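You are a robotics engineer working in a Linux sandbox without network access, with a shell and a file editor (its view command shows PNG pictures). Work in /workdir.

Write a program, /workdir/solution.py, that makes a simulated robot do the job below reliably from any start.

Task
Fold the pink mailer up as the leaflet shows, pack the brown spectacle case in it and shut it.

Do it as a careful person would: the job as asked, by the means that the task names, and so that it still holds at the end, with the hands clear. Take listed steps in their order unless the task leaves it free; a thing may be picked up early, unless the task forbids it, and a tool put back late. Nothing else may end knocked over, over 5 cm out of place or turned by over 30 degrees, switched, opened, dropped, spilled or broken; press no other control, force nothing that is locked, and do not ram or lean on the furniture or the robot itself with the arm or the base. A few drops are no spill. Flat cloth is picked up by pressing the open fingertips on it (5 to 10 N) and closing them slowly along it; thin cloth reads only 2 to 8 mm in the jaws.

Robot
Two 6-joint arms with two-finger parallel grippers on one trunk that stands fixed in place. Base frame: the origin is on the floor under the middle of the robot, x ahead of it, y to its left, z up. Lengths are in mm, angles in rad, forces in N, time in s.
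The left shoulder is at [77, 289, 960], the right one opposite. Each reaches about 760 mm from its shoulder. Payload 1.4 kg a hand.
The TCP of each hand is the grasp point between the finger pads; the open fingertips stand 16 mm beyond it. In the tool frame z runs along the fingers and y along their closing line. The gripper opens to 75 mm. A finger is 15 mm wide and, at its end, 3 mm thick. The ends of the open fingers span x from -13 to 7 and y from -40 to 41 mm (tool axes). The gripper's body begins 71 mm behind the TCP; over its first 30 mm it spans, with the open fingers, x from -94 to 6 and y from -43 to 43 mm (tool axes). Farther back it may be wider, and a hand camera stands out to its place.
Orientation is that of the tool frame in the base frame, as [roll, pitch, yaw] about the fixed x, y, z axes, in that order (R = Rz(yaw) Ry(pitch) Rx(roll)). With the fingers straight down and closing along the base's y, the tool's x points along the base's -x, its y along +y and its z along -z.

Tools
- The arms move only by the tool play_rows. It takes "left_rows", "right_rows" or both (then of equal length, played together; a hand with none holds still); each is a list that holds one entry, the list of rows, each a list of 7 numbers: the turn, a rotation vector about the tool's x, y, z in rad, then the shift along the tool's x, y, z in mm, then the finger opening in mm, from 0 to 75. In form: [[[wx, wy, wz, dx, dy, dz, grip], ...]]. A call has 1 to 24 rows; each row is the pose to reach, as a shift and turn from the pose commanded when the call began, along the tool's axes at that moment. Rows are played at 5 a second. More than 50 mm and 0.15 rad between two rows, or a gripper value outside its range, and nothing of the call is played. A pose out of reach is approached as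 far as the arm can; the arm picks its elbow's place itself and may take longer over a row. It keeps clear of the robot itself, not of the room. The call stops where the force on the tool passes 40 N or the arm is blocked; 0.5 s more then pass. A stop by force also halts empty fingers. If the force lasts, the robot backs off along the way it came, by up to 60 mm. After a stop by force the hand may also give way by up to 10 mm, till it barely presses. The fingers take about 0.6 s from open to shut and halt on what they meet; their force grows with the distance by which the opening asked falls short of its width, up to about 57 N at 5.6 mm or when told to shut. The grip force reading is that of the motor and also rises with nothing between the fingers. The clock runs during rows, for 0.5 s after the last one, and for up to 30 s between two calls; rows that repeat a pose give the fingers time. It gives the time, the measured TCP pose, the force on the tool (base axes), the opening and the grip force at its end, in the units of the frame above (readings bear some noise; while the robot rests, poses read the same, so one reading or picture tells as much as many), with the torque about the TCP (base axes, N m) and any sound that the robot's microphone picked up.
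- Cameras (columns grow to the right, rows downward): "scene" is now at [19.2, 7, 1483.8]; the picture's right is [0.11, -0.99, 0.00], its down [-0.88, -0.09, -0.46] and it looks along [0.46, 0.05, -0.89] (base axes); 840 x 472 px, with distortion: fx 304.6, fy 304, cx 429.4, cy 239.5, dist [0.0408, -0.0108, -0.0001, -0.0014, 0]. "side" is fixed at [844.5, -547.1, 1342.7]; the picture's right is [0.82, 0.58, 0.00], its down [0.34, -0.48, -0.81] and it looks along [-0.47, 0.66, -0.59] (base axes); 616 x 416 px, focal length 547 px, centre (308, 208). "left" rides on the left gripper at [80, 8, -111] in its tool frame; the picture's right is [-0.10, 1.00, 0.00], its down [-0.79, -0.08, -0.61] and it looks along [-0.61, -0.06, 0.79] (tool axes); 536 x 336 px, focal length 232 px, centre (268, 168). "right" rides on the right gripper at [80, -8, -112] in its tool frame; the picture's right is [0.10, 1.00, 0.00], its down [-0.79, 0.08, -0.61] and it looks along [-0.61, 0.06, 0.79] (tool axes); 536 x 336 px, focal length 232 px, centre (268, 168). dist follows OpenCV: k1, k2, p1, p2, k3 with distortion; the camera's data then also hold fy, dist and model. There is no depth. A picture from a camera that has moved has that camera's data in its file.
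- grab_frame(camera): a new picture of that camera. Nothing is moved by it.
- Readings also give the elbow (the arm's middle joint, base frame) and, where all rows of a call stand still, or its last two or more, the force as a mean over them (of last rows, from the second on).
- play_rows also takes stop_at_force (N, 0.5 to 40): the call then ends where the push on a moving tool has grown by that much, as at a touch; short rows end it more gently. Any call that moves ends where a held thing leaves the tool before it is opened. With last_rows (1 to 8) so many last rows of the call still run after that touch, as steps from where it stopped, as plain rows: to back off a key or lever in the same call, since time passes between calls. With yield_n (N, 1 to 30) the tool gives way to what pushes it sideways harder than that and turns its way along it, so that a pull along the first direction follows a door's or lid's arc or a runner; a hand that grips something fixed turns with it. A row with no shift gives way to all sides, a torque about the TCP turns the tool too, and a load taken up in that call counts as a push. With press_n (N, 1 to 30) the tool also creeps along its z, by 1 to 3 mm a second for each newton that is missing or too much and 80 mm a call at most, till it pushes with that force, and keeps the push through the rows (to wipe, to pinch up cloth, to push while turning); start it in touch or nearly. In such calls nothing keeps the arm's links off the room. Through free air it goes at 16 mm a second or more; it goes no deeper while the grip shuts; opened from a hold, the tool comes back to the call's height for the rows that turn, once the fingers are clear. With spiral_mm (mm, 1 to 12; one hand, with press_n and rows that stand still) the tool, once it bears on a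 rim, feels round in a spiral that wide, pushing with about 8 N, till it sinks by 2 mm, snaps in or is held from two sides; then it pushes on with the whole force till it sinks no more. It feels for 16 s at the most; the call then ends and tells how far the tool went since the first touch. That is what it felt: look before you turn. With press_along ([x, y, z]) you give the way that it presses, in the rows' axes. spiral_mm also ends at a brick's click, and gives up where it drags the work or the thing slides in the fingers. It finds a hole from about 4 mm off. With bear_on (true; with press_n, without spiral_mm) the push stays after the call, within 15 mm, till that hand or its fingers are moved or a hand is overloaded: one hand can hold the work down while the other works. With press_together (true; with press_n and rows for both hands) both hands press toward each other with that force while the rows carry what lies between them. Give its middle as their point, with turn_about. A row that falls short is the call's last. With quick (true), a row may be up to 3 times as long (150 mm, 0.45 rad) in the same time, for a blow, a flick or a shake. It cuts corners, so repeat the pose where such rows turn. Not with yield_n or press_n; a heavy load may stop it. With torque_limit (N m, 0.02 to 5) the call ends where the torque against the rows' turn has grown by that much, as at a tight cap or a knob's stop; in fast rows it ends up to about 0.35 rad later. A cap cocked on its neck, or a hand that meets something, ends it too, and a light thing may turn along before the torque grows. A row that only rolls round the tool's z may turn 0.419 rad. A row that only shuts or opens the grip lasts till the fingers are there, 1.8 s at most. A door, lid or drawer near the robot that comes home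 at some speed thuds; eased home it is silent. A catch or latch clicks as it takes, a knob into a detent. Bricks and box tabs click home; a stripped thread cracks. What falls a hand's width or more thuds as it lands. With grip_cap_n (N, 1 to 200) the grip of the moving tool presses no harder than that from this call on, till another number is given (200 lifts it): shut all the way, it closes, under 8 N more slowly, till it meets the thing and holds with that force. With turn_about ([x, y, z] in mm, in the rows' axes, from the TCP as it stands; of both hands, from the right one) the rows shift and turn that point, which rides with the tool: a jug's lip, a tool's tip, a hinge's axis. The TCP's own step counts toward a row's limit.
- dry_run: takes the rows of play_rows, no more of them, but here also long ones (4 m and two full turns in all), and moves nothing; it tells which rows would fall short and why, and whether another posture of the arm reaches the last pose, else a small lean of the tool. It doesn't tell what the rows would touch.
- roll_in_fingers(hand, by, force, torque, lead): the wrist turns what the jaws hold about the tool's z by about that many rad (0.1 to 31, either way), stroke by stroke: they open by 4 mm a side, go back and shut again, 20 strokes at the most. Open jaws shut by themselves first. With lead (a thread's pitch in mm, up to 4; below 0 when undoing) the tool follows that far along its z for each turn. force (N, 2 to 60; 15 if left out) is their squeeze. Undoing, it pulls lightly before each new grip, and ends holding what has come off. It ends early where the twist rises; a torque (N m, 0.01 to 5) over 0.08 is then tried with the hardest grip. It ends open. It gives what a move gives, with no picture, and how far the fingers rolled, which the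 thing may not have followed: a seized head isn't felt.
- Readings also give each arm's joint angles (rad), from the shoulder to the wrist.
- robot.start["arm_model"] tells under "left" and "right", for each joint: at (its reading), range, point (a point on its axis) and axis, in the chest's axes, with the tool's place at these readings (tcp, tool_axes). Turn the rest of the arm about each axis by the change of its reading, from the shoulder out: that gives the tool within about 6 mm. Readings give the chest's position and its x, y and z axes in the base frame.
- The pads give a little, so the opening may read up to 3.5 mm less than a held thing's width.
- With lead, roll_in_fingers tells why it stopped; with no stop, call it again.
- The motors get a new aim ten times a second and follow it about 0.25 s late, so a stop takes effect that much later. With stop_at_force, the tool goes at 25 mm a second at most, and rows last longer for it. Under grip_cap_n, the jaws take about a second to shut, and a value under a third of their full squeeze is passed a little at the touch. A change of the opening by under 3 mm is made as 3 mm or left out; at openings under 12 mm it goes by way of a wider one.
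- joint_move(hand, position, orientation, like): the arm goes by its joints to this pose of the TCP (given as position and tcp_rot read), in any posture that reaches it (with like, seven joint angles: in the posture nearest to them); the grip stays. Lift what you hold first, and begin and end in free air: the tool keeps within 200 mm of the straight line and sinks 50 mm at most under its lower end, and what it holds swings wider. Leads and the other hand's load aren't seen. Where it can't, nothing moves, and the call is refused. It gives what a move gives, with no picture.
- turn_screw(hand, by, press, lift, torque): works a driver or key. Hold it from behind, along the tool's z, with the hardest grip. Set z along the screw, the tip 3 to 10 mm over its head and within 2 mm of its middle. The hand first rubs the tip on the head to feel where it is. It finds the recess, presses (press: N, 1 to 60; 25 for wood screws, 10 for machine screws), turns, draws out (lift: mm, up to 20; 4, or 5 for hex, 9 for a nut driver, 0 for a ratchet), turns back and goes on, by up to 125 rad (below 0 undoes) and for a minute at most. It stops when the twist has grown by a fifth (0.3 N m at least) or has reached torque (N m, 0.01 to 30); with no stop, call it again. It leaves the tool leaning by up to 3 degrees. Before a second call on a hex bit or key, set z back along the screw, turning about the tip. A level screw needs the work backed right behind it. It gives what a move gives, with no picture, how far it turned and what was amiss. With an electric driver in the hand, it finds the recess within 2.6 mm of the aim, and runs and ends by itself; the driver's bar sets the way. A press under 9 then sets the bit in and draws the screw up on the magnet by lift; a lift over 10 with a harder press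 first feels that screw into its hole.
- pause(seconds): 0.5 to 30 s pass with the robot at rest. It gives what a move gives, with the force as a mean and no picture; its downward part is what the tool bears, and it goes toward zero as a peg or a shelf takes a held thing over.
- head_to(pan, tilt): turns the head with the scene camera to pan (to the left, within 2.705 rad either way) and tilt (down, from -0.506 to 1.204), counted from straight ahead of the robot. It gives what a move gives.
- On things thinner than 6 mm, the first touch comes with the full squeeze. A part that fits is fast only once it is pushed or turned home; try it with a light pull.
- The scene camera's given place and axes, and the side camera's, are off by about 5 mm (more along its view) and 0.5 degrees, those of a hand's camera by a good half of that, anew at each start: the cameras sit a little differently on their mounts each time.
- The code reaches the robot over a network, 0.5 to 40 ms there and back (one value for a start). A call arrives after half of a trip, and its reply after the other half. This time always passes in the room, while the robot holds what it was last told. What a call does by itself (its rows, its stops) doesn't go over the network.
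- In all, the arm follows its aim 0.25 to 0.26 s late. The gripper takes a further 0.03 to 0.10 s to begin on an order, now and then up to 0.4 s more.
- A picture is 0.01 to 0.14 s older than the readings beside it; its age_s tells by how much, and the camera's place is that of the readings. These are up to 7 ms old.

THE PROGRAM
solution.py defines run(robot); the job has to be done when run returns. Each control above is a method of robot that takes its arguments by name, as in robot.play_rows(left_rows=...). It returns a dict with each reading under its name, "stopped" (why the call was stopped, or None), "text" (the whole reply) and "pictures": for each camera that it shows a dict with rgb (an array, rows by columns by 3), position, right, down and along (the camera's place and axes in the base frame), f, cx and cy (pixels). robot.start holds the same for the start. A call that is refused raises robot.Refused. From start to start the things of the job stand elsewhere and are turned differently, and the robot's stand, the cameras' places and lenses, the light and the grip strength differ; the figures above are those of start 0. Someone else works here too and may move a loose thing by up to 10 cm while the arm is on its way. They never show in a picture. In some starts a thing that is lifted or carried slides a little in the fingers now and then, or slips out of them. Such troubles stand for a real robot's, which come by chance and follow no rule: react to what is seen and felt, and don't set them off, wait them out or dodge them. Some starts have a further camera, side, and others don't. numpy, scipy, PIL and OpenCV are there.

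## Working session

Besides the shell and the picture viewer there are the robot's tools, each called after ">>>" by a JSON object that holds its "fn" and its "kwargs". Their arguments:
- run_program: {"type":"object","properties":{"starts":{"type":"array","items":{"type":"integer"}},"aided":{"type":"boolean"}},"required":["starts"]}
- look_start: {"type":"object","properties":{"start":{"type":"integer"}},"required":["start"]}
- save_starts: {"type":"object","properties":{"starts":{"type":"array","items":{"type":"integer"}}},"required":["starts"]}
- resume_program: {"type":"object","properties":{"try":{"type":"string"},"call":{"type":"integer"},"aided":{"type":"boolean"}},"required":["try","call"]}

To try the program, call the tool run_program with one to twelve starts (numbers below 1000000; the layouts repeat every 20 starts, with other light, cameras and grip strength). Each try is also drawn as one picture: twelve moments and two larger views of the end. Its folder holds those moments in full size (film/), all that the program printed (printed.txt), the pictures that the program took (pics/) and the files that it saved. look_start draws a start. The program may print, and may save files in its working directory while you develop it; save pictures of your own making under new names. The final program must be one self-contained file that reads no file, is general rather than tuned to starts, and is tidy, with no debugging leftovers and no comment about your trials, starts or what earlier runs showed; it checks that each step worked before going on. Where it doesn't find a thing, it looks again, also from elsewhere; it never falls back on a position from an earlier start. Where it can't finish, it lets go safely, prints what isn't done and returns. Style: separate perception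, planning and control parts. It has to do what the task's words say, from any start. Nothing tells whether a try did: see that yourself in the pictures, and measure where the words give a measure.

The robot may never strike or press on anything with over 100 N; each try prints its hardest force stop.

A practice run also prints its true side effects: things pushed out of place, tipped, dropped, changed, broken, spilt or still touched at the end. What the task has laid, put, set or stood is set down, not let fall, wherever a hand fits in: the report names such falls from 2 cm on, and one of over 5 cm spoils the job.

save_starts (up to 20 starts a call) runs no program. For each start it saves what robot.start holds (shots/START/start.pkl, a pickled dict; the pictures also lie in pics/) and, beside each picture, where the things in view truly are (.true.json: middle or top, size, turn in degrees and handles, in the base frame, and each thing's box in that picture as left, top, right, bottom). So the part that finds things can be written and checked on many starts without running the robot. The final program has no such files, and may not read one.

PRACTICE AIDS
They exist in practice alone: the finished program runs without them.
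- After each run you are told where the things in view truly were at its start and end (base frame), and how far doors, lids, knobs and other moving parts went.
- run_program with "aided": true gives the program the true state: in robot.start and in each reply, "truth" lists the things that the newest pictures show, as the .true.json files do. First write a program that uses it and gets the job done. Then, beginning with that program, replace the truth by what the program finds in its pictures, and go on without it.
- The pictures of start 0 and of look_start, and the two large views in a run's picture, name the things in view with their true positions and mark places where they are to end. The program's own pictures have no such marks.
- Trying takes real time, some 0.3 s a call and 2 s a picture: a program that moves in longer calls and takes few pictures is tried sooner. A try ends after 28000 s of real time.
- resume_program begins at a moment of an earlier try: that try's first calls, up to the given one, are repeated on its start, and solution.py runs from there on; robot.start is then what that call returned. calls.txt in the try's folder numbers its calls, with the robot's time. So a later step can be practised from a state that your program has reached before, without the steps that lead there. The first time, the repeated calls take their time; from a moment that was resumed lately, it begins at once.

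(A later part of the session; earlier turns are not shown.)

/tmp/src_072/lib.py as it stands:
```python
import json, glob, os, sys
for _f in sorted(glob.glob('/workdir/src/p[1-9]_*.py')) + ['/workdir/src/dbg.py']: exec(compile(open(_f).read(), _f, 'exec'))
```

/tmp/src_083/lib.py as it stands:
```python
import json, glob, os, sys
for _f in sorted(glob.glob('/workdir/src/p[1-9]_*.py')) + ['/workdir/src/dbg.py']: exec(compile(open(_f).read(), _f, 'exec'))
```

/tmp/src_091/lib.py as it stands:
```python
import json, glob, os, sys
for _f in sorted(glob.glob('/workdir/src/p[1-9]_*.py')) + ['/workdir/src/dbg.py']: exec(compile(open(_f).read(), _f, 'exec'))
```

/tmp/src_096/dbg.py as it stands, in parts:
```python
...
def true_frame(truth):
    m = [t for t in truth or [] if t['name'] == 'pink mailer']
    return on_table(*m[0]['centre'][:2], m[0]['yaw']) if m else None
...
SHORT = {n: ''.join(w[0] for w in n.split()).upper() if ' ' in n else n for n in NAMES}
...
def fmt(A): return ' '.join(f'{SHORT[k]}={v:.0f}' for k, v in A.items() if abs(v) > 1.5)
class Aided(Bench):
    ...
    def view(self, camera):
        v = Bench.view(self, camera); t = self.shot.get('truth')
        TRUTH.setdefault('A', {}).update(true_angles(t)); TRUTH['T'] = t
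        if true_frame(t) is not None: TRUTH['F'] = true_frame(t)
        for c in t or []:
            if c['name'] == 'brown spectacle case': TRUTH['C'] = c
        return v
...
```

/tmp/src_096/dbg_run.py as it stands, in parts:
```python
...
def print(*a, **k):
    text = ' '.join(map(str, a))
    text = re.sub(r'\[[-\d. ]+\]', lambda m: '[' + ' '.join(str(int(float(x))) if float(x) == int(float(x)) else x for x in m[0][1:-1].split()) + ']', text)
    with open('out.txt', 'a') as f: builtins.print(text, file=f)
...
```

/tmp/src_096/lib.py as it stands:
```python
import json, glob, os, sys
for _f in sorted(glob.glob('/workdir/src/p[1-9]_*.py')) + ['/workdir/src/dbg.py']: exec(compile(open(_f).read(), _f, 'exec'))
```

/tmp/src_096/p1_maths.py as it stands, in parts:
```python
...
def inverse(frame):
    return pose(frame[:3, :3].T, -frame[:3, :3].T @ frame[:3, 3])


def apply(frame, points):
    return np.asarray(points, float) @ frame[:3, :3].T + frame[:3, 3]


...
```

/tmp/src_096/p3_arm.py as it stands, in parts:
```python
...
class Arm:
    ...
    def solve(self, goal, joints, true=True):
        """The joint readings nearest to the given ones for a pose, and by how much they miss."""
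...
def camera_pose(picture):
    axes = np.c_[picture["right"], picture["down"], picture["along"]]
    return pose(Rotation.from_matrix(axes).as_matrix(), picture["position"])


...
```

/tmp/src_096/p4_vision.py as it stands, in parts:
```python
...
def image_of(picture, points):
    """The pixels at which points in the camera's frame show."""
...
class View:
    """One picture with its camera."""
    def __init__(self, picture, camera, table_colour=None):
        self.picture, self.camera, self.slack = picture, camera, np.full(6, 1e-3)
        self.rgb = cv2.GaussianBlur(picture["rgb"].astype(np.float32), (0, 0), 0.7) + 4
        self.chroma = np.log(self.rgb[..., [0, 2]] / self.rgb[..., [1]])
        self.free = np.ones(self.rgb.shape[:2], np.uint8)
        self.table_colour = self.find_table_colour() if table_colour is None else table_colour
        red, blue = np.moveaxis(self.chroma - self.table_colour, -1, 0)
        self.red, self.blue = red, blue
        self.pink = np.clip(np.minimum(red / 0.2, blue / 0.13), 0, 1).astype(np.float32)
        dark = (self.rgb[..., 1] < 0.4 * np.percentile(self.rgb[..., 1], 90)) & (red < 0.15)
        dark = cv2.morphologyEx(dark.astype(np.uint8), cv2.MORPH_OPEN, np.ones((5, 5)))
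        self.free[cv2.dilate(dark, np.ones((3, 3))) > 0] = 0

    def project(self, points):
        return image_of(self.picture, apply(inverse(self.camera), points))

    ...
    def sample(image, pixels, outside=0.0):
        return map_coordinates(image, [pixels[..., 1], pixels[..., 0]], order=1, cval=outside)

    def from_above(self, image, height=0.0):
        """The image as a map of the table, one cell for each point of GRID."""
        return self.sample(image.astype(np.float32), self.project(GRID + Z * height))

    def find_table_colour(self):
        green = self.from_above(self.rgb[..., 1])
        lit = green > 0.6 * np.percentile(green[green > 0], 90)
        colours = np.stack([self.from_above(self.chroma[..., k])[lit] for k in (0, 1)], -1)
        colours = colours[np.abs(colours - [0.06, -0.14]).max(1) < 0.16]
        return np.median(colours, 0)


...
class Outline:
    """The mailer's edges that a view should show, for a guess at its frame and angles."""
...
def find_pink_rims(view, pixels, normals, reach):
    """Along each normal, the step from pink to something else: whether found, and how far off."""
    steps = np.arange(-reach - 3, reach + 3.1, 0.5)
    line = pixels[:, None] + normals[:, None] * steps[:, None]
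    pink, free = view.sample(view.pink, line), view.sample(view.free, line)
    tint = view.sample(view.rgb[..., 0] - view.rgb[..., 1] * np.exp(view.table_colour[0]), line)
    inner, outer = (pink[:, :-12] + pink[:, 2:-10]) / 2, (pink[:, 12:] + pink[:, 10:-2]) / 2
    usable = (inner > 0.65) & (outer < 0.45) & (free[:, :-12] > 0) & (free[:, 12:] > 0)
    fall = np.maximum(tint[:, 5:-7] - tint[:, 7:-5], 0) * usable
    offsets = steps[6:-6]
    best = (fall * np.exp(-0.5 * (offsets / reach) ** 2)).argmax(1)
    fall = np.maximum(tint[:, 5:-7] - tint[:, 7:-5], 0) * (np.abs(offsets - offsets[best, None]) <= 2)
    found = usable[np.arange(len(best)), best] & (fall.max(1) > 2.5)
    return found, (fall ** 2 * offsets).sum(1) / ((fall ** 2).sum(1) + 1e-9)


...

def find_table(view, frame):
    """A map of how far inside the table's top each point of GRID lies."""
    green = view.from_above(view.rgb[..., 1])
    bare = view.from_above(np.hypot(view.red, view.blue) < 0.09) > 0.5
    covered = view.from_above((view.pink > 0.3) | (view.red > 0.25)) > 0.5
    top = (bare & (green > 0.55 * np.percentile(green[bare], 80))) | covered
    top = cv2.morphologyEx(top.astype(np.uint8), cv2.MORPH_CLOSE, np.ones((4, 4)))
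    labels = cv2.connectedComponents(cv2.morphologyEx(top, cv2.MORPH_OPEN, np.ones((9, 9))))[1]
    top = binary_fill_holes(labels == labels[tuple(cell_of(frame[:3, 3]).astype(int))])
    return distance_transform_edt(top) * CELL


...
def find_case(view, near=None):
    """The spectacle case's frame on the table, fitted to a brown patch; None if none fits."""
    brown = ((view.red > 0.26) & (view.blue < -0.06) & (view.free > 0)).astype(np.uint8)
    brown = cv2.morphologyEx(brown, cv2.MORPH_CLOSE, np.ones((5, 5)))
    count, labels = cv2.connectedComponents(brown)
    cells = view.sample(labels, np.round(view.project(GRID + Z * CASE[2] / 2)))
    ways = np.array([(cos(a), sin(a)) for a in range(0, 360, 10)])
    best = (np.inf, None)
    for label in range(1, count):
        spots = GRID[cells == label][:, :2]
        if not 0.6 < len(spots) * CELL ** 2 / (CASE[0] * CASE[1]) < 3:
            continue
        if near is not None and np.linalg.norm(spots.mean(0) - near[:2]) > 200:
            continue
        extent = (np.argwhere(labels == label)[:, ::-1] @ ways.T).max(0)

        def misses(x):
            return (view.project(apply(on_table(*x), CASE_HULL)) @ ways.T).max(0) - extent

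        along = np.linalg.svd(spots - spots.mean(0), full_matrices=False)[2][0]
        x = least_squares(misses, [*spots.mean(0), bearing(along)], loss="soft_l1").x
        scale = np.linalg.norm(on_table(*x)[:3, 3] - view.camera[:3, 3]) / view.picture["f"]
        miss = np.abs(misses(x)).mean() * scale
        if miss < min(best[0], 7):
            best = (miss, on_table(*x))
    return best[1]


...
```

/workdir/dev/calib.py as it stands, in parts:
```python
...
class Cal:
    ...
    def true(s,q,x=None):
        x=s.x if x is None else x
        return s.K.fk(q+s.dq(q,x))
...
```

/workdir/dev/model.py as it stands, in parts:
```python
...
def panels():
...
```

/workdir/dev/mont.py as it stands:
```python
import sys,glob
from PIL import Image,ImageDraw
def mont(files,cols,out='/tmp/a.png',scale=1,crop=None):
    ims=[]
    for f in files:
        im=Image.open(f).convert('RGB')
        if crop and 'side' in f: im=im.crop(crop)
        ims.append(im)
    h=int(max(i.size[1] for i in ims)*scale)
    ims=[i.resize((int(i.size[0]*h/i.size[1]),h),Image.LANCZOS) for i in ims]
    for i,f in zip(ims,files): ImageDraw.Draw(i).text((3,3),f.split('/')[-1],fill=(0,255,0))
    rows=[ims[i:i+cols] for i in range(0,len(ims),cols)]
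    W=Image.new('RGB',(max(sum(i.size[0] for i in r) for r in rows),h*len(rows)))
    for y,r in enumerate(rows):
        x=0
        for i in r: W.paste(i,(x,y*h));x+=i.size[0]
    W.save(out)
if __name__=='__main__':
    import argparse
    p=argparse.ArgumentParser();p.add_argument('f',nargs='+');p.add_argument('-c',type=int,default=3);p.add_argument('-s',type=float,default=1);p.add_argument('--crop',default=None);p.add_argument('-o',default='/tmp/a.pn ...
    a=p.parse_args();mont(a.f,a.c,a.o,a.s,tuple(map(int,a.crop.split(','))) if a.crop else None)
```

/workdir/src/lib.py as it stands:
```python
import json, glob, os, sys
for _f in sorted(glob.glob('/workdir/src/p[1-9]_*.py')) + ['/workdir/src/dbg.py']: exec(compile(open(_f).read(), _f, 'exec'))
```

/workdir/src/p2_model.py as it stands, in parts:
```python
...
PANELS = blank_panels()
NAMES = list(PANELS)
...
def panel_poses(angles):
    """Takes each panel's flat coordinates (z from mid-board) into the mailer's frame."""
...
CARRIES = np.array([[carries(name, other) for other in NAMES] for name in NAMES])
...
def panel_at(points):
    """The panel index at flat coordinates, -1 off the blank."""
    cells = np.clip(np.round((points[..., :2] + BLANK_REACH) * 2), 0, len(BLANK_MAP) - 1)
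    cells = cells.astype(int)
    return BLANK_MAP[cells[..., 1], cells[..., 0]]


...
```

View /tmp/a.png

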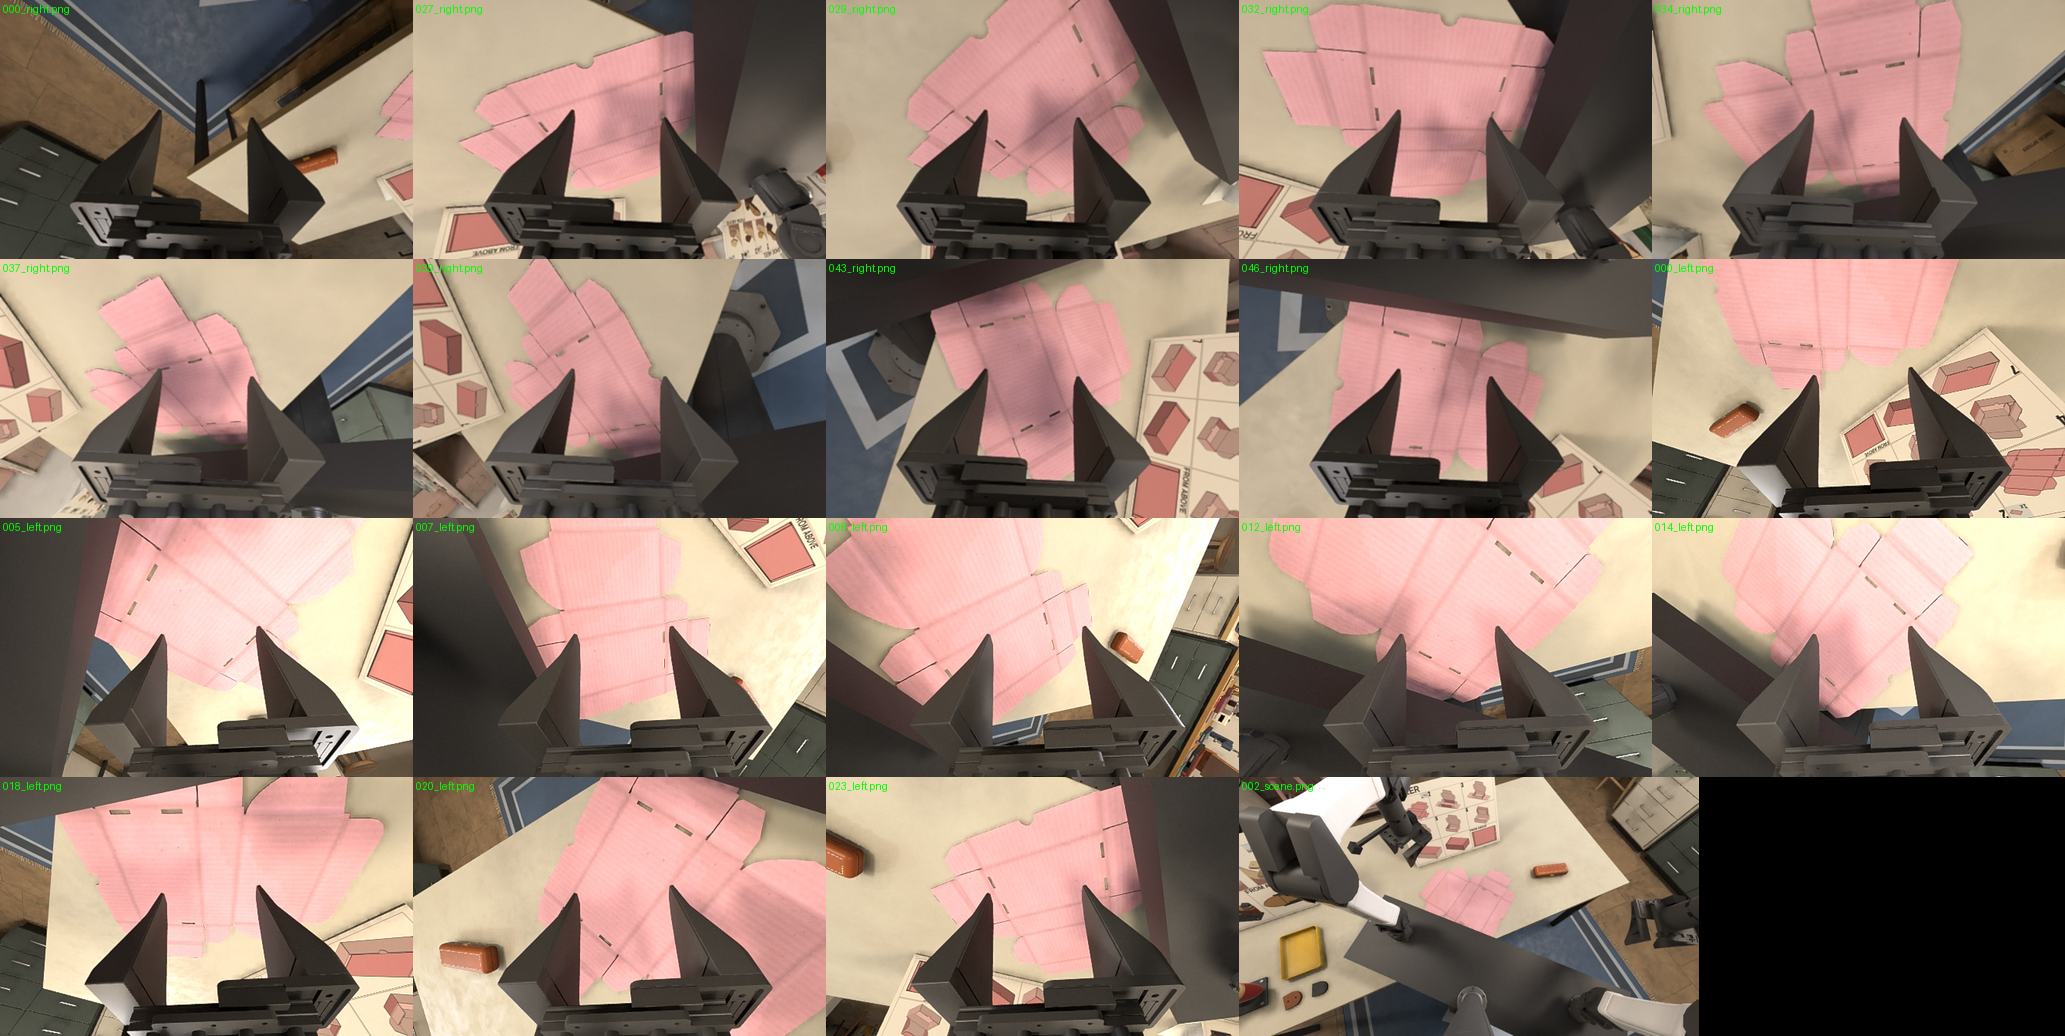

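>>> {"fn": "save_starts", "kwargs": {"starts": [40,41,42,43,44,45,46,47,48,49,50,51,52,53,54,55,56,57,58,59]}}

```text
shots/40: start.pkl, pics/000_scene.true.json, pics/000_right.true.json, pics/000_left.true.json, pics/000_side.true.json
shots/41: start.pkl, pics/000_scene.true.json, pics/000_right.true.json, pics/000_left.true.json, pics/000_side.true.json
shots/42: start.pkl, pics/000_scene.true.json, pics/000_right.true.json, pics/000_left.true.json, pics/000_side.true.json
shots/43: start.pkl, pics/000_scene.true.json, pics/000_right.true.json, pics/000_left.true.json, pics/000_side.true.json
shots/44: start.pkl, pics/000_scene.true.json, pics/000_right.true.json, pics/000_left.true.json, pics/000_side.true.json
shots/45: start.pkl, pics/000_scene.true.json, pics/000_right.true.json, pics/000_left.true.json, pics/000_side.true.json
shots/46: start.pkl, pics/000_scene.true.json, pics/000_right.true.json, pics/000_left.true.json, pics/000_side.true.json
shots/47: start.pkl, pics/000_scene.true.json, pics/000_right.true.json, pics/000_left.true.json, pics/000_side.true.json
shots/48: start.pkl, pics/000_scene.true.json, pics/000_right.true.json, pics/000_left.true.json, pics/000_side.true.json
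shots/49: start.pkl, pics/000_scene.true.json, pics/000_right.true.json, pics/000_left.true.json, pics/000_side.true.json
shots/50: start.pkl, pics/000_scene.true.json, pics/000_right.true.json, pics/000_left.true.json, pics/000_side.true.json
shots/51: start.pkl, pics/000_scene.true.json, pics/000_right.true.json, pics/000_left.true.json, pics/000_side.true.json
shots/52: start.pkl, pics/000_scene.true.json, pics/000_right.true.json, pics/000_left.true.json, pics/000_side.true.json
shots/53: start.pkl, pics/000_scene.true.json, pics/000_right.true.json, pics/000_left.true.json, pics/000_side.true.json
shots/54: start.pkl, pics/000_scene.true.json, pics/000_right.true.json, pics/000_left.true.json, pics/000_side.true.json
shots/55: start.pkl, pics/000_scene.true.json, pics/000_right.true.json, pics/000_left.true.json, pics/000_side.true.json
shots/56: start.pkl, pics/000_scene.true.json, pics/000_right.true.json, pics/000_left.true.json, pics/000_side.true.json
shots/57: start.pkl, pics/000_scene.true.json, pics/000_right.true.json, pics/000_left.true.json, pics/000_side.true.json
shots/58: start.pkl, pics/000_scene.true.json, pics/000_right.true.json, pics/000_left.true.json, pics/000_side.true.json
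shots/59: start.pkl, pics/000_scene.true.json, pics/000_right.true.json, pics/000_left.true.json, pics/000_side.true.json
```

```bash
cd /workdir; cat > dev/t/h2.py <<'E'
exec(open('/workdir/src/lib.py').read())
rows=[]
for d in sorted(glob.glob('/workdir/shots/*'),key=lambda s:int(s.split('/')[-1])):
    st=pickle.load(open(d+'/start.pkl','rb'))
    T=json.load(open(glob.glob(d+'/pics/*scene*.true.json')[0]));T=T if isinstance(T,list) else T['things']
    F=true_frame(T)
    for c in ('scene','left','right'):
        p=st['pictures'][c];rgb=p['rgb']
        g=np.stack(np.meshgrid(np.arange(-300,300,5.),np.arange(-150,300,5.),[0.]),-1).reshape(-1,3)
        loc=apply(inverse(camera_pose(p))@F,g);px=image_of(p,loc).round().astype(int)
        ok=(px>=0).all(1)&(px[:,0]<rgb.shape[1])&(px[:,1]<rgb.shape[0])&(loc[:,2]>10)
        col=rgb[px[ok,1],px[ok,0]];ins=panel_at(g[ok])>=0;br=col[:,0]>110
        if (ins&br).sum()>150 and (~ins&br).sum()>150: rows.append((np.median(col[ins&br],0),np.median(col[~ins&br],0),d.split('/')[-1],c))
rows.sort(key=lambda r:r[0][1]);print(len(rows))
for r in rows[:6]+rows[6:-14:8]+rows[-14:]: print(*r)
E
python3 dev/t/h2.py
```

```text
116
[172. 125. 127.] [144. 132. 118.] 7 right
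[178. 126. 128.] [143. 130. 113.] 52 scene
[185. 135. 130.] [164. 148. 128.] 10 right
[185. 135. 133.] [154. 145. 126.] 11 right
[180. 135. 147.] [150. 144. 137.] 12 left
[193. 135. 128.] [186. 167. 138.] 19 scene
[175. 135. 139.] [150. 148. 131.] 43 right
[195. 143. 142.] [162. 152. 130.] 10 scene
[194. 149. 144.] [191. 177. 150.] 19 left
[210. 154. 154.] [168. 159. 138.] 45 left
[213. 159. 163.] [183. 172. 156.] 48 scene
[215. 162. 175.] [184. 178. 168.] 17 scene
[224. 166. 170.] [187. 177. 158.] 16 left
[230. 169. 172.] [207.  187.5 168. ] 45 right
[231. 171. 172.] [195. 185. 162.] 9 left
[233. 175. 179.] [192. 171. 161.] 40 right
[237. 179. 176.] [207. 196. 170.] 18 left
[234. 182. 175.] [210. 198. 169.] 58 left
[253. 188. 183.] [220. 199. 169.] 59 left
[253. 190. 191.] [215. 200. 176.] 8 right
[244. 192. 186.] [219. 203. 173.] 6 left
[240. 194. 194.] [213. 205. 179.] 6 scene
[253. 194. 194.] [204. 192. 165.] 55 scene
[254. 199. 208.] [227. 213. 193.] 13 scene
[241. 203. 196.] [214. 209. 187.] 2 right
[248. 216. 220.] [232. 230. 204.] 5 right
[241. 227. 226.] [238. 233. 211.] 6 right
[253. 227. 217.] [238. 229. 205.] 52 right
[234. 229. 241.] [220. 225. 211.] 41 right
[255. 234. 242.] [250. 242. 221.] 9 right
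[255. 240. 233.] [254. 243. 214.] 46 right
[255. 252. 246.] [255. 255. 233.] 51 right
```

```bash
cd /workdir; cat > dev/t/h3.py <<'E'
import cv2,numpy as np,glob
for d in sorted(glob.glob('runs/099_*')):
    for c in ('left','right','scene'):
        o=[]
        for f in sorted(glob.glob(f'{d}/pics/*_{c}.png'))[:14]:
            im=cv2.imread(f)[...,::-1];o.append(f'{im.mean():.0f}/{(im[...,0]>250).mean()*100:.0f}/{(im[...,1]>250).mean()*100:.0f}')
        print(d[-2:],c[0],*o)
im=cv2.imread('runs/099_start22/pics/014_left.png')[...,::-1].astype(float);im=cv2.blur(im,(5,5))
for x,y in((230,60),(250,110),(200,100),(150,160),(170,220),(300,60),(400,100),(330,150),(50,60),(30,120)):print(x,y,im[y,x].round())
E
python3 dev/t/h3.py;  python3 dev/mont.py runs/099_start22/pics/014_left.png runs/099_start23/pics/39[0-9]_{left,right,scene}.png -c 2 -s 1.2
```

```text
22 l 159/18/0 150/44/9 135/36/4 149/39/7 142/36/0 159/42/8 156/34/1 153/19/0 140/17/0
22 r 84/0/0 123/0/0 127/0/0 120/0/0 127/0/0 143/4/0 116/0/0 120/0/0 119/0/0
22 s 122/2/1 121/3/2
23 l 152/19/1 108/0/0 100/0/0 141/9/0 154/16/1 132/3/0 135/8/0 117/0/0 121/0/0 87/0/0 112/0/0 122/0/0 127/6/0 124/3/0
23 r 92/0/0 116/0/0 136/0/0 117/0/0 110/0/0 139/4/0 130/0/0 121/0/0 89/0/0 138/0/0 112/0/0 116/0/0 116/0/0 117/0/0
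23 s 100/2/0 103/4/1 103/4/1 103/4/1 105/3/1 99/3/0 103/4/1 98/3/0 103/4/1 97/2/0 97/2/0 97/2/0 97/2/0 103/4/1
26 l 145/0/0 137/0/0 138/0/0 150/1/0 149/0/0 143/1/0 137/0/0 146/0/0 150/0/0
26 r 128/15/3 116/0/0 141/1/0 138/1/0 131/6/2 142/19/7 155/30/1 121/0/0 151/15/0 156/10/2 121/7/1 116/6/0 109/0/0 124/19/3
26 s 114/0/0 113/0/0 113/0/0 113/0/0 113/0/0 113/0/0 113/0/0
27 l 135/0/0 141/0/0 136/0/0 142/11/0 142/0/0 175/27/6 123/0/0 144/1/0 149/16/1
27 r 132/12/0 138/16/2 150/14/0 152/24/2 162/32/1 164/21/3 153/34/4 150/3/0 142/21/7 162/33/12 147/24/9
27 s 108/1/2 115/0/0 115/0/0 115/0/0
28 l 106/0/0 101/0/0 116/0/0 117/0/0 110/0/0 111/0/0 112/0/0 117/0/0 118/0/0
28 r 93/0/0 87/0/0 102/0/0 97/0/0 101/0/0 96/0/0 92/0/0 87/0/0 96/0/0 97/0/0 98/0/0 88/0/0 88/0/0 84/0/0
28 s 97/1/1 96/1/0 97/1/0 97/1/0 97/1/0 97/1/0 97/1/0
35 l 127/0/1 133/2/2 125/0/0 136/0/0 119/0/0 135/0/0 146/0/1 127/0/0 133/0/0
35 r 118/0/0 133/2/1 118/2/0 133/0/0 111/0/0 118/0/0 115/0/0 148/0/0 132/0/0 139/0/0 137/2/0 127/0/0 129/0/0 120/0/0
35 s 91/0/0 97/0/0 96/0/0 96/0/0 96/0/0 96/0/0 96/0/0
230 60 [255. 225. 218.]
250 110 [254. 213. 208.]
200 100 [254. 207. 201.]
150 160 [188. 171. 139.]
170 220 [92. 84. 77.]
300 60 [254. 224. 217.]
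400 100 [254. 252. 212.]
330 150 [230. 198. 190.]
50 60 [244. 222. 183.]
30 120 [63. 55. 48.]Traceback (most recent call last):
  File "/workdir/dev/mont.py", line 21, in <module>
    a=p.parse_args();mont(a.f,a.c,a.o,a.s,tuple(map(int,a.crop.split(','))) if a.crop else None)
                     ~~~~^^^^^^^^^^^^^^^^^^^^^^^^^^^^^^^^^^^^^^^^^^^^^^^^^^^^^^^^^^^^^^^^^^^^^^^
  File "/workdir/dev/mont.py", line 6, in mont
    im=Image.open(f).convert('RGB')
       ~~~~~~~~~~^^^
    fp = builtins.open(filename, "rb")
FileNotFoundError: [Errno 2] No such file or directory: 'runs/099_start23/pics/39[0-9]_left.png'
```

View /tmp/a.png

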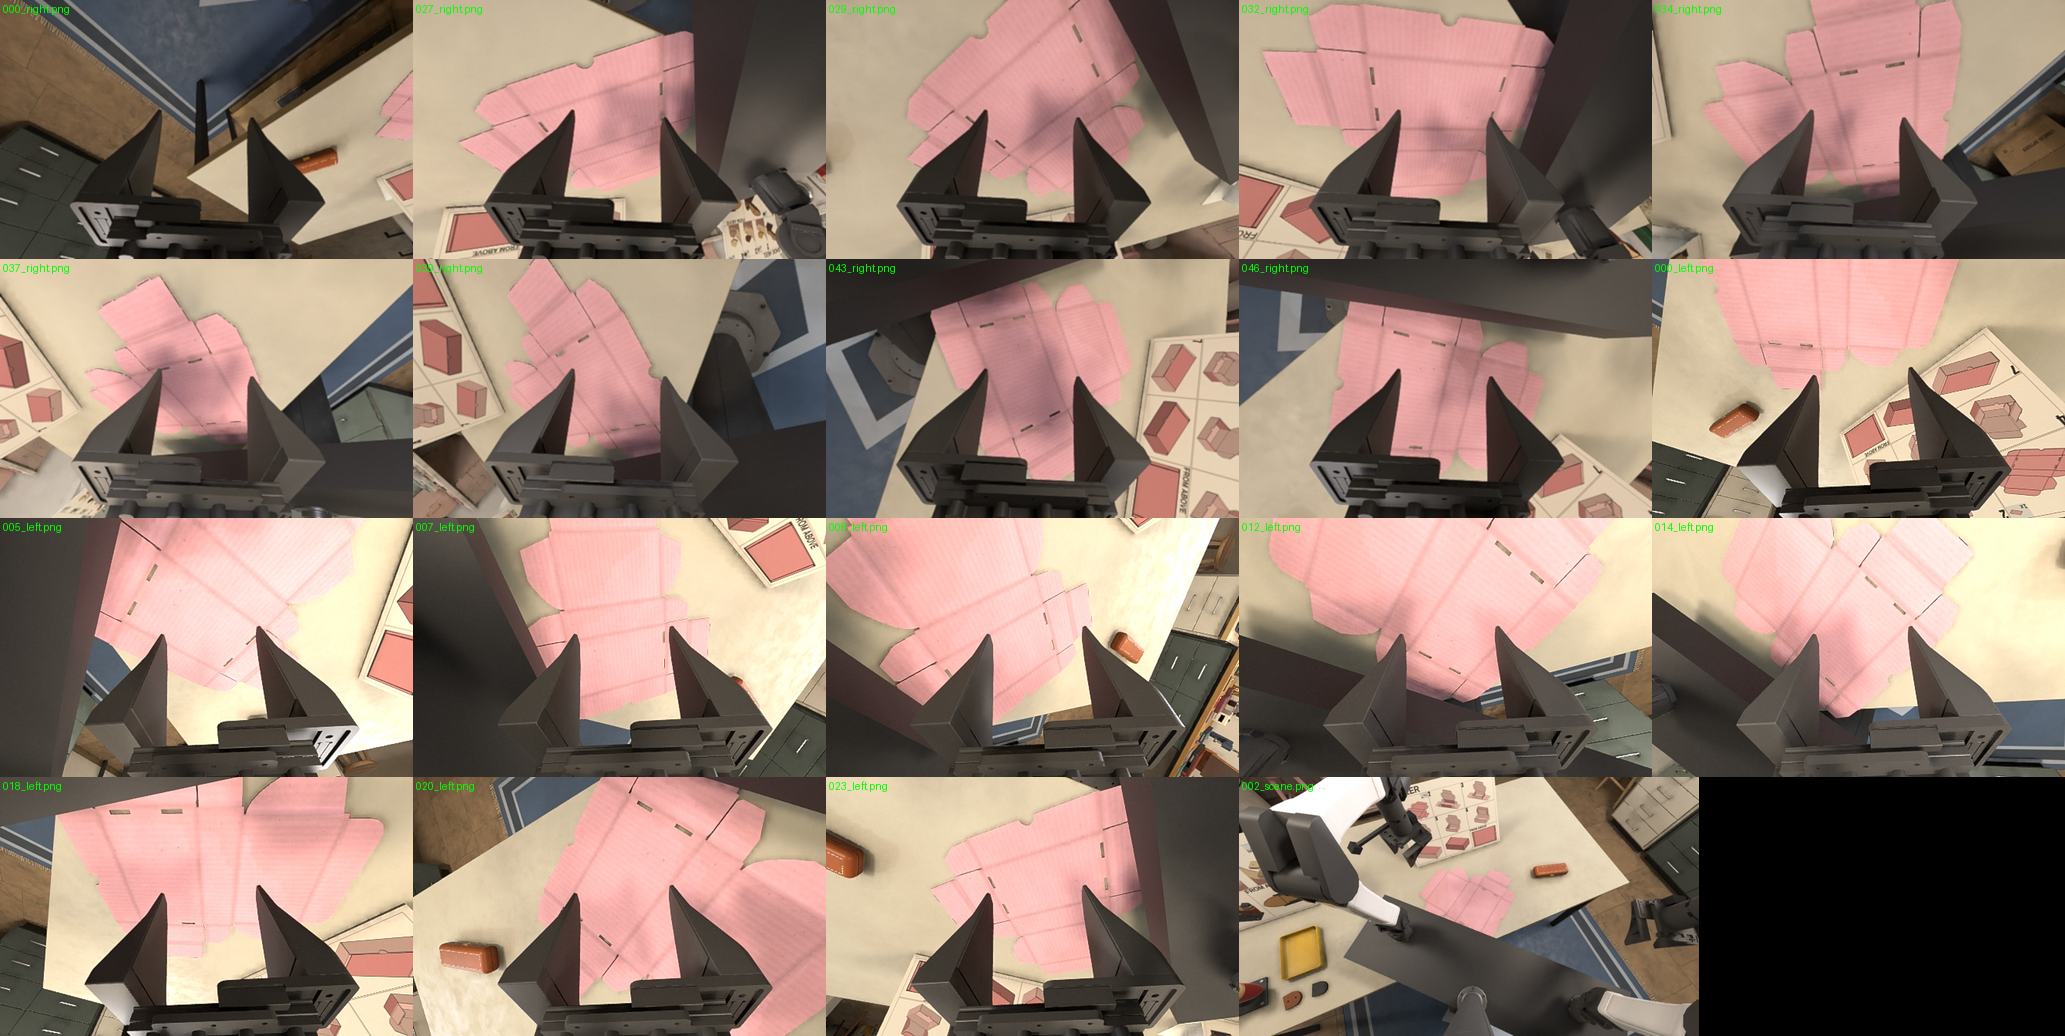

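```bash
cd /workdir; cat > dev/looks.py <<'E'
exec(open('/workdir/src/lib.py').read())
def load(f):
    d=pickle.load(open(f,'rb'));vs=[]
    for p,c,t,fr in d['views']:
        v=View(p,c,t);v.free=fr;v.slack=np.array([0.2,0.2,0.2,1.5,1.5,1.5]);vs.append(v)
    return d,vs
def crop(v,F,im=None,s=2,half=(130,100)):
    c=v.project(apply(F,[0,20,40])).round().astype(int);im=v.picture['rgb'] if im is None else im
    M=np.array([[s,0,s*(half[0]-c[0])+(s-1)/2],[0,s,s*(half[1]-c[1])+(s-1)/2.]])
    return cv2.warpAffine(im,M,(2*s*half[0],2*s*half[1]),flags=cv2.INTER_CUBIC),M
def draw(v,F,A,F0=None,s=2,col=(0,255,0)):
    im,M=crop(v,F if F0 is None else F0,s=s);o=Outline(v,F,A)
    for p in o.pixels@M[:,:2].T+M[:,2]: cv2.circle(im,tuple(p.round().astype(int)),1,col,-1)
    return im
def save(rows): cv2.imwrite('/tmp/a.png',np.vstack([np.hstack(r) for r in rows])[...,::-1])
E
cat > dev/t/h4.py <<'E'
exec(open('/workdir/dev/looks.py').read())
R=[]
for f in sys.argv[1:]:
    d,vs=load('/workdir/runs/'+f+'.pkl');R.append([crop(v,d['frame'])[0] for v in vs]);print(fmt(d['angles']))
save(R)
E
python3 dev/t/h4.py 099_start23/look09 099_start23/look14 087_start1/look12 091_start1/look23; for d in runs/*; do n=$(ls $d | grep -c look); [ $n -gt 0 ] && echo -n "${d:5} $n; "; done
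```

```text
front=22 LI=24 RI=18
front=79 back=66 lid=2 LI=24 LFE=87 LBE=83 LW=-6 RI=18 RFE=82 RBE=83
front=74 back=68 LI=20 LFE=90 LBE=82 LW=-2 RO=25 RT=51 RI=5 RFE=85 RBE=80
front=90 back=90 LO=89 LT=87 LI=92 LFE=90 LBE=90 LW=94 RO=90 RT=84 RI=95 RFE=90 RBE=90 RW=94
021_start6 8; 022_start6 2; 023_start0 8; 025_start0 3; 026_start0 3; 028_start0 1; 029_start0 1; 030_start0 2; 031_start0 2; 032_start0 2; 033_start0 2; 034_start0 2; 035_start0 2; 036_start0 1; 037_start0 1; 040_start0 1; 041_start0 1; 042_start0 1; 043_start0 1; 044_start0 2; 045_start0 2; 046_start0 1; 047_start0 1; 049_start0 7; 049_start1 10; 049_start2 10; 049_start6 6; 049_start7 6; 050_start1 3; 051_start1 1; 052_start1 1; 053_start1 1; 054_start1 1; 055_start1 1; 057_start0 3; 060_start0 1; 061_start0 1; 062_start0 1; 065_start0 1; 067_start0 4; 068_start0 2; 069_start0 3; 070_start0 4; 071_start0 1; 072_start0 3; 073_start0 2; 074_start0 2; 075_start0 1; 076_start0 3; 077_start0 1; 078_start0 1; 079_start0 2; 080_start0 2; 081_start0 1; 082_start0 1; 083_start0 1; 084_start1 22; 084_start6 24; 086_start1 1; 087_start1 14; 089_start1 4; 090_start1 11; 091_start1 14; 092_start1 2; 093_start1 3; 094_start1 1; 095_start1 1; 096_start1 2; 097_start1 2; 098_start1 3; 099_start23 22; 
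```

View /tmp/a.png

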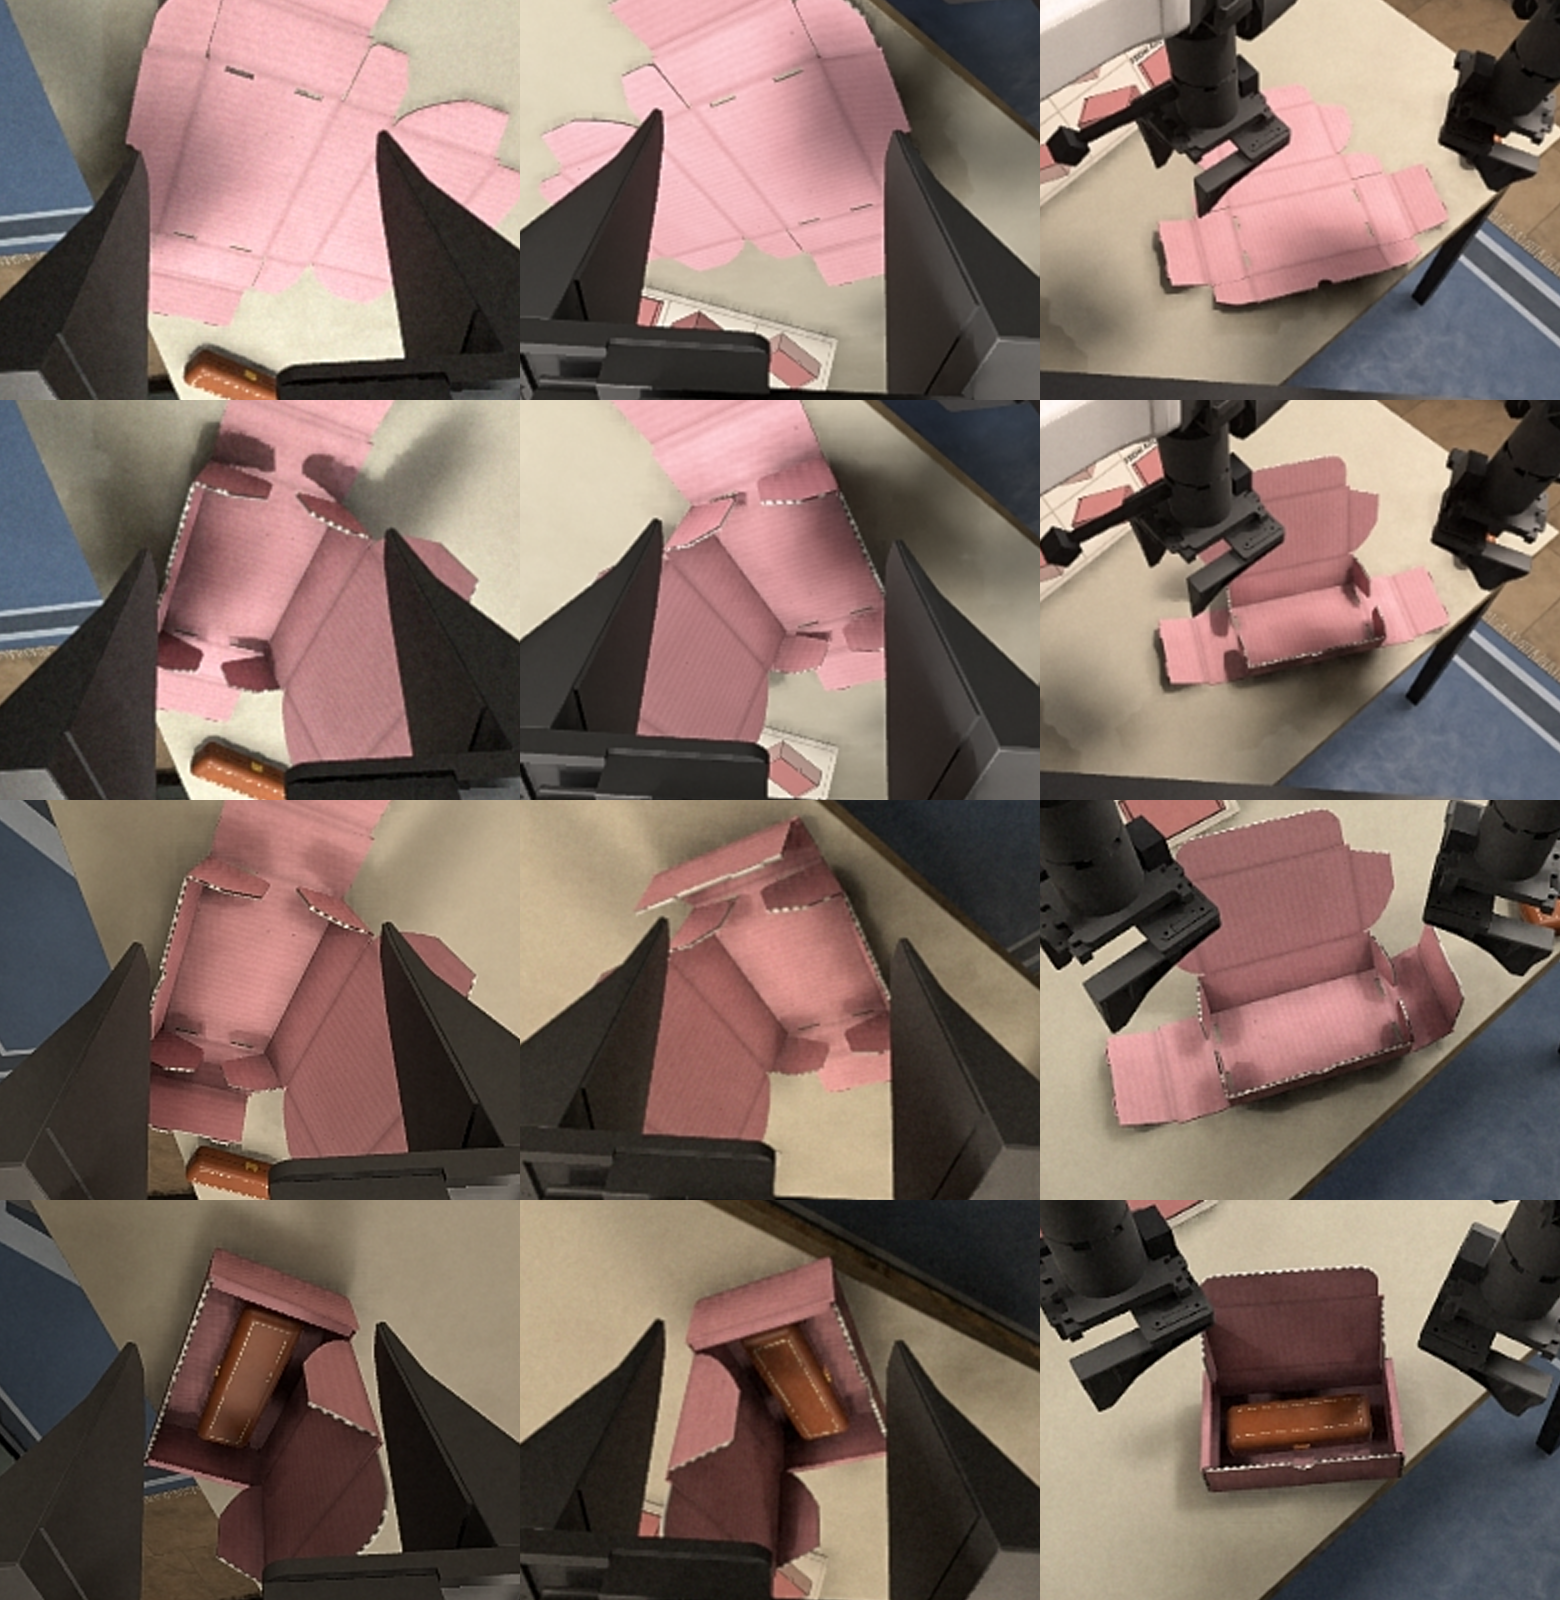

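```bash
cd /workdir/src; python3 - <<'E'
s=open('p4_vision.py').read()
s=s.replace('''        self.free = np.ones(self.rgb.shape[:2], np.uint8)
''','''        self.free = np.ones(self.rgb.shape[:2], np.uint8)
        self.glare = np.clip((self.rgb - 250) / 6, 0, 1)
''')
s=s.replace('''        self.pink = np.clip(np.minimum(red / 0.2, blue / 0.13), 0, 1).astype(np.float32)
''','''        pink = np.minimum(red / 0.2 + self.glare[..., 0], blue / 0.13) - self.glare[..., 1]
        self.pink = np.clip(pink, 0, 1).astype(np.float32)
        self.brown = (red > 0.26) & (blue < -0.06)
''')
s=s.replace('''        lit = green > 0.6 * np.percentile(green[green > 0], 90)
''','''        lit = (green > 0.6 * np.percentile(green[green > 0], 90)) & (self.from_above(self.glare[..., 0]) == 0)
''')
s=s.replace('''    tint = view.sample(view.rgb[..., 0] - view.rgb[..., 1] * np.exp(view.table_colour[0]), line)
''','''    tint = view.sample(view.tint, line)
''')
s=s.replace('''        dark = (self.rgb''','''        self.tint = 0.7 * self.rgb @ [1, -np.exp(self.table_colour).sum(), 1]
        dark = (self.rgb''')
s=s.replace("((view.red > 0.26) & (view.blue < -0.06) & (view.free > 0))","(view.brown & (view.free > 0))")
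s=s.replace('''def find_table(view''','''CORNERS = [np.c_[panel[3], np.zeros(len(panel[3]))] for panel in PANELS.values()]
P = dict(g0=0.05, c=0.45, r=0.15, prior=12)


class Canvas:
    """What speaks for and against the mailer and its edges at each pixel of a view."""

    def __init__(self, view):
        self.view = view
        brown = cv2.morphologyEx(view.brown.astype(np.uint8), cv2.MORPH_CLOSE, np.ones((5, 5)))
        known = (view.free > 0) & ~((brown > 0) & (cv2.blur(view.red, (5, 5)) > 0.45))
        self.region = ((2 * view.pink - 1) * known * P['r']).astype(np.float32)
        light = np.log(view.rgb[..., 1] + 10)
        slopes = [np.hypot(np.gradient(light, axis=k), 0.3 * np.gradient(view.pink, axis=k)) for k in (0, 1)]
        slopes = np.sqrt([cv2.GaussianBlur(slope ** 2, (0, 0), 0.6) for slope in slopes])
        steep = np.hypot(*slopes)
        self.edges = ((slopes * steep / (steep ** 2 + P['g0'] ** 2) - P['c']) * known).astype(np.float32)

    def facets(self, poses, panels):
        """For each panel its corners' pixels, and its nearness as a linear function of the pixel."""
        result = []
        for index in panels:
            points = apply(inverse(self.view.camera) @ poses[index], CORNERS[index])
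            pixels = image_of(self.view.picture, points)
            terms = np.c_[pixels, np.ones(len(pixels))]
            result.append((index, pixels, np.linalg.solve(terms.T @ terms + 1e-4 * np.eye(3), terms.T @ (1 / points[:, 2]))))
        return result

    @staticmethod
    def paint(labels, nearness, corner, facets):
        for index, pixels, (across, down, level) in facets:
            (left, top), (right, bottom) = np.clip([pixels.min(0) - corner, pixels.max(0) - corner + 2],
                                                   0, labels.shape[::-1]).astype(int)
            if right > left and bottom > top:
                inside = np.zeros((bottom - top, right - left), np.uint8)
                cv2.fillPoly(inside, [np.round((pixels - corner - [left, top]) * 8).astype(np.int32)], 1, shift=3)
                near = (across * (np.arange(left, right) + corner[0])
                        + (down * (np.arange(top, bottom) + corner[1]) + level)[:, None])
                shown = (inside > 0) & (near > nearness[top:bottom, left:right])
                np.copyto(labels[top:bottom, left:right], index + 1, where=shown, casting="unsafe")
                np.copyto(nearness[top:bottom, left:right], near, where=shown, casting="unsafe")
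        return labels, nearness

    def scores(self, guesses, moving):
        """How well each of several sets of panel poses suits the view; they differ in the moving panels."""
        facets = [self.facets(poses, np.flatnonzero(moving)) for poses in guesses]
        pixels = np.vstack([facet[1] for guess in facets for facet in guess])
        (left, top), (right, bottom) = np.clip([pixels.min(0) - 2, pixels.max(0) + 3], 0, self.region.shape[::-1]).astype(int)
        region, (down, across) = self.region[top:bottom, left:right], self.edges[:, top:bottom, left:right]
        region, down, across = region.ravel(), (down[1:] + down[:-1]).ravel() / 2, (across[:, 1:] + across[:, :-1]).ravel() / 2
        shape = (bottom - top, right - left)
        still = self.paint(np.zeros(shape, np.uint8), np.zeros(shape, np.float32), (left, top),
                           self.facets(guesses[0], np.flatnonzero(~moving)))
        scores = []
        for guess in facets:
            labels = self.paint(still[0].copy(), still[1].copy(), (left, top), guess)[0]
            scores.append(region @ (labels > 0).ravel() + down @ (labels[1:] != labels[:-1]).ravel()
                          + across @ (labels[:, 1:] != labels[:, :-1]).ravel())
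        return np.array(scores)


def find_table(view''',1)
open('p4_vision.py','w').write(s)
E
cat > ../dev/t/h5.py <<'E'
exec(open('/workdir/dev/looks.py').read())
R=[]
for f in sys.argv[1:]:
    d,vs=load('/workdir/runs/'+f+'.pkl');C=[Canvas(v) for v in vs];F=d['frame'];A=d['angles']
    R.append([crop(c.view,F,np.clip(np.dstack([128+c.region*500,(np.hypot(*(c.edges+P['c'])))*255,0*c.region]),0,255).astype(np.uint8))[0] for c in C]);print(fmt(A))
    t=time.time()
    for j,n in enumerate(NAMES):
        if j==0 or 'top' in n: continue
        vals=np.arange(-20,130,2.5);sc=sum(c.scores([F@panel_poses({**A,n:v}) for v in vals],CARRIES[j]) for c in C)
        near=abs(vals-A[n])<7;print(f'{SHORT[n]} {vals[sc.argmax()]-A[n]:.0f}/{sc[near].max()-sc[abs(vals-A[n])>14].max():.0f}',end='; ')
    print(round(time.time()-t,1))
save(R)
E
cd ..; python3 dev/t/h5.py 099_start23/look09 099_start23/look14 087_start1/look12 091_start1/look23
```

```text
front=22 LI=24 RI=18
front 3/132; back -0/362; lid -0/191; tuck -2/8; LO 3/138; LI 3/53; LFE 8/23; LBE -8/-1; LW 12/-6; RO -3/298; RI -5/76; RFE 0/72; RBE -4/30; RW -2/47; 1.0
front=79 back=66 lid=2 LI=24 LFE=87 LBE=83 LW=-6 RI=18 RFE=82 RBE=83
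front 1/93; back -1/258; lid 0/128; tuck 0/16; LO 5/133; LI 6/50; LFE 3/39; LBE 2/21; LW 8/-0; RO -3/249; RI -3/79; RFE -6/14; RBE -3/44; RW -6/13; 1.0
front=74 back=68 LI=20 LFE=90 LBE=82 LW=-2 RO=25 RT=51 RI=5 RFE=85 RBE=80
front 1/190; back -0/372; lid 0/198; tuck -0/17; LO 2/256; LI -0/107; LFE -3/32; LBE -2/30; LW -5/2; RO -0/270; RI -0/87; RFE -0/41; RBE -0/45; RW -9/2; 1.0
front=90 back=90 LO=89 LT=87 LI=92 LFE=90 LBE=90 LW=94 RO=90 RT=84 RI=95 RFE=90 RBE=90 RW=94
front -3/102; back 0/549; lid 1/439; tuck 3/82; LO -2/103; LI 8/23; LFE 6/2; LBE 13/-17; LW 1/33; RO 3/111; RI 2/19; RFE 30/-5; RBE 10/-3; RW -1/40; 1.0
```

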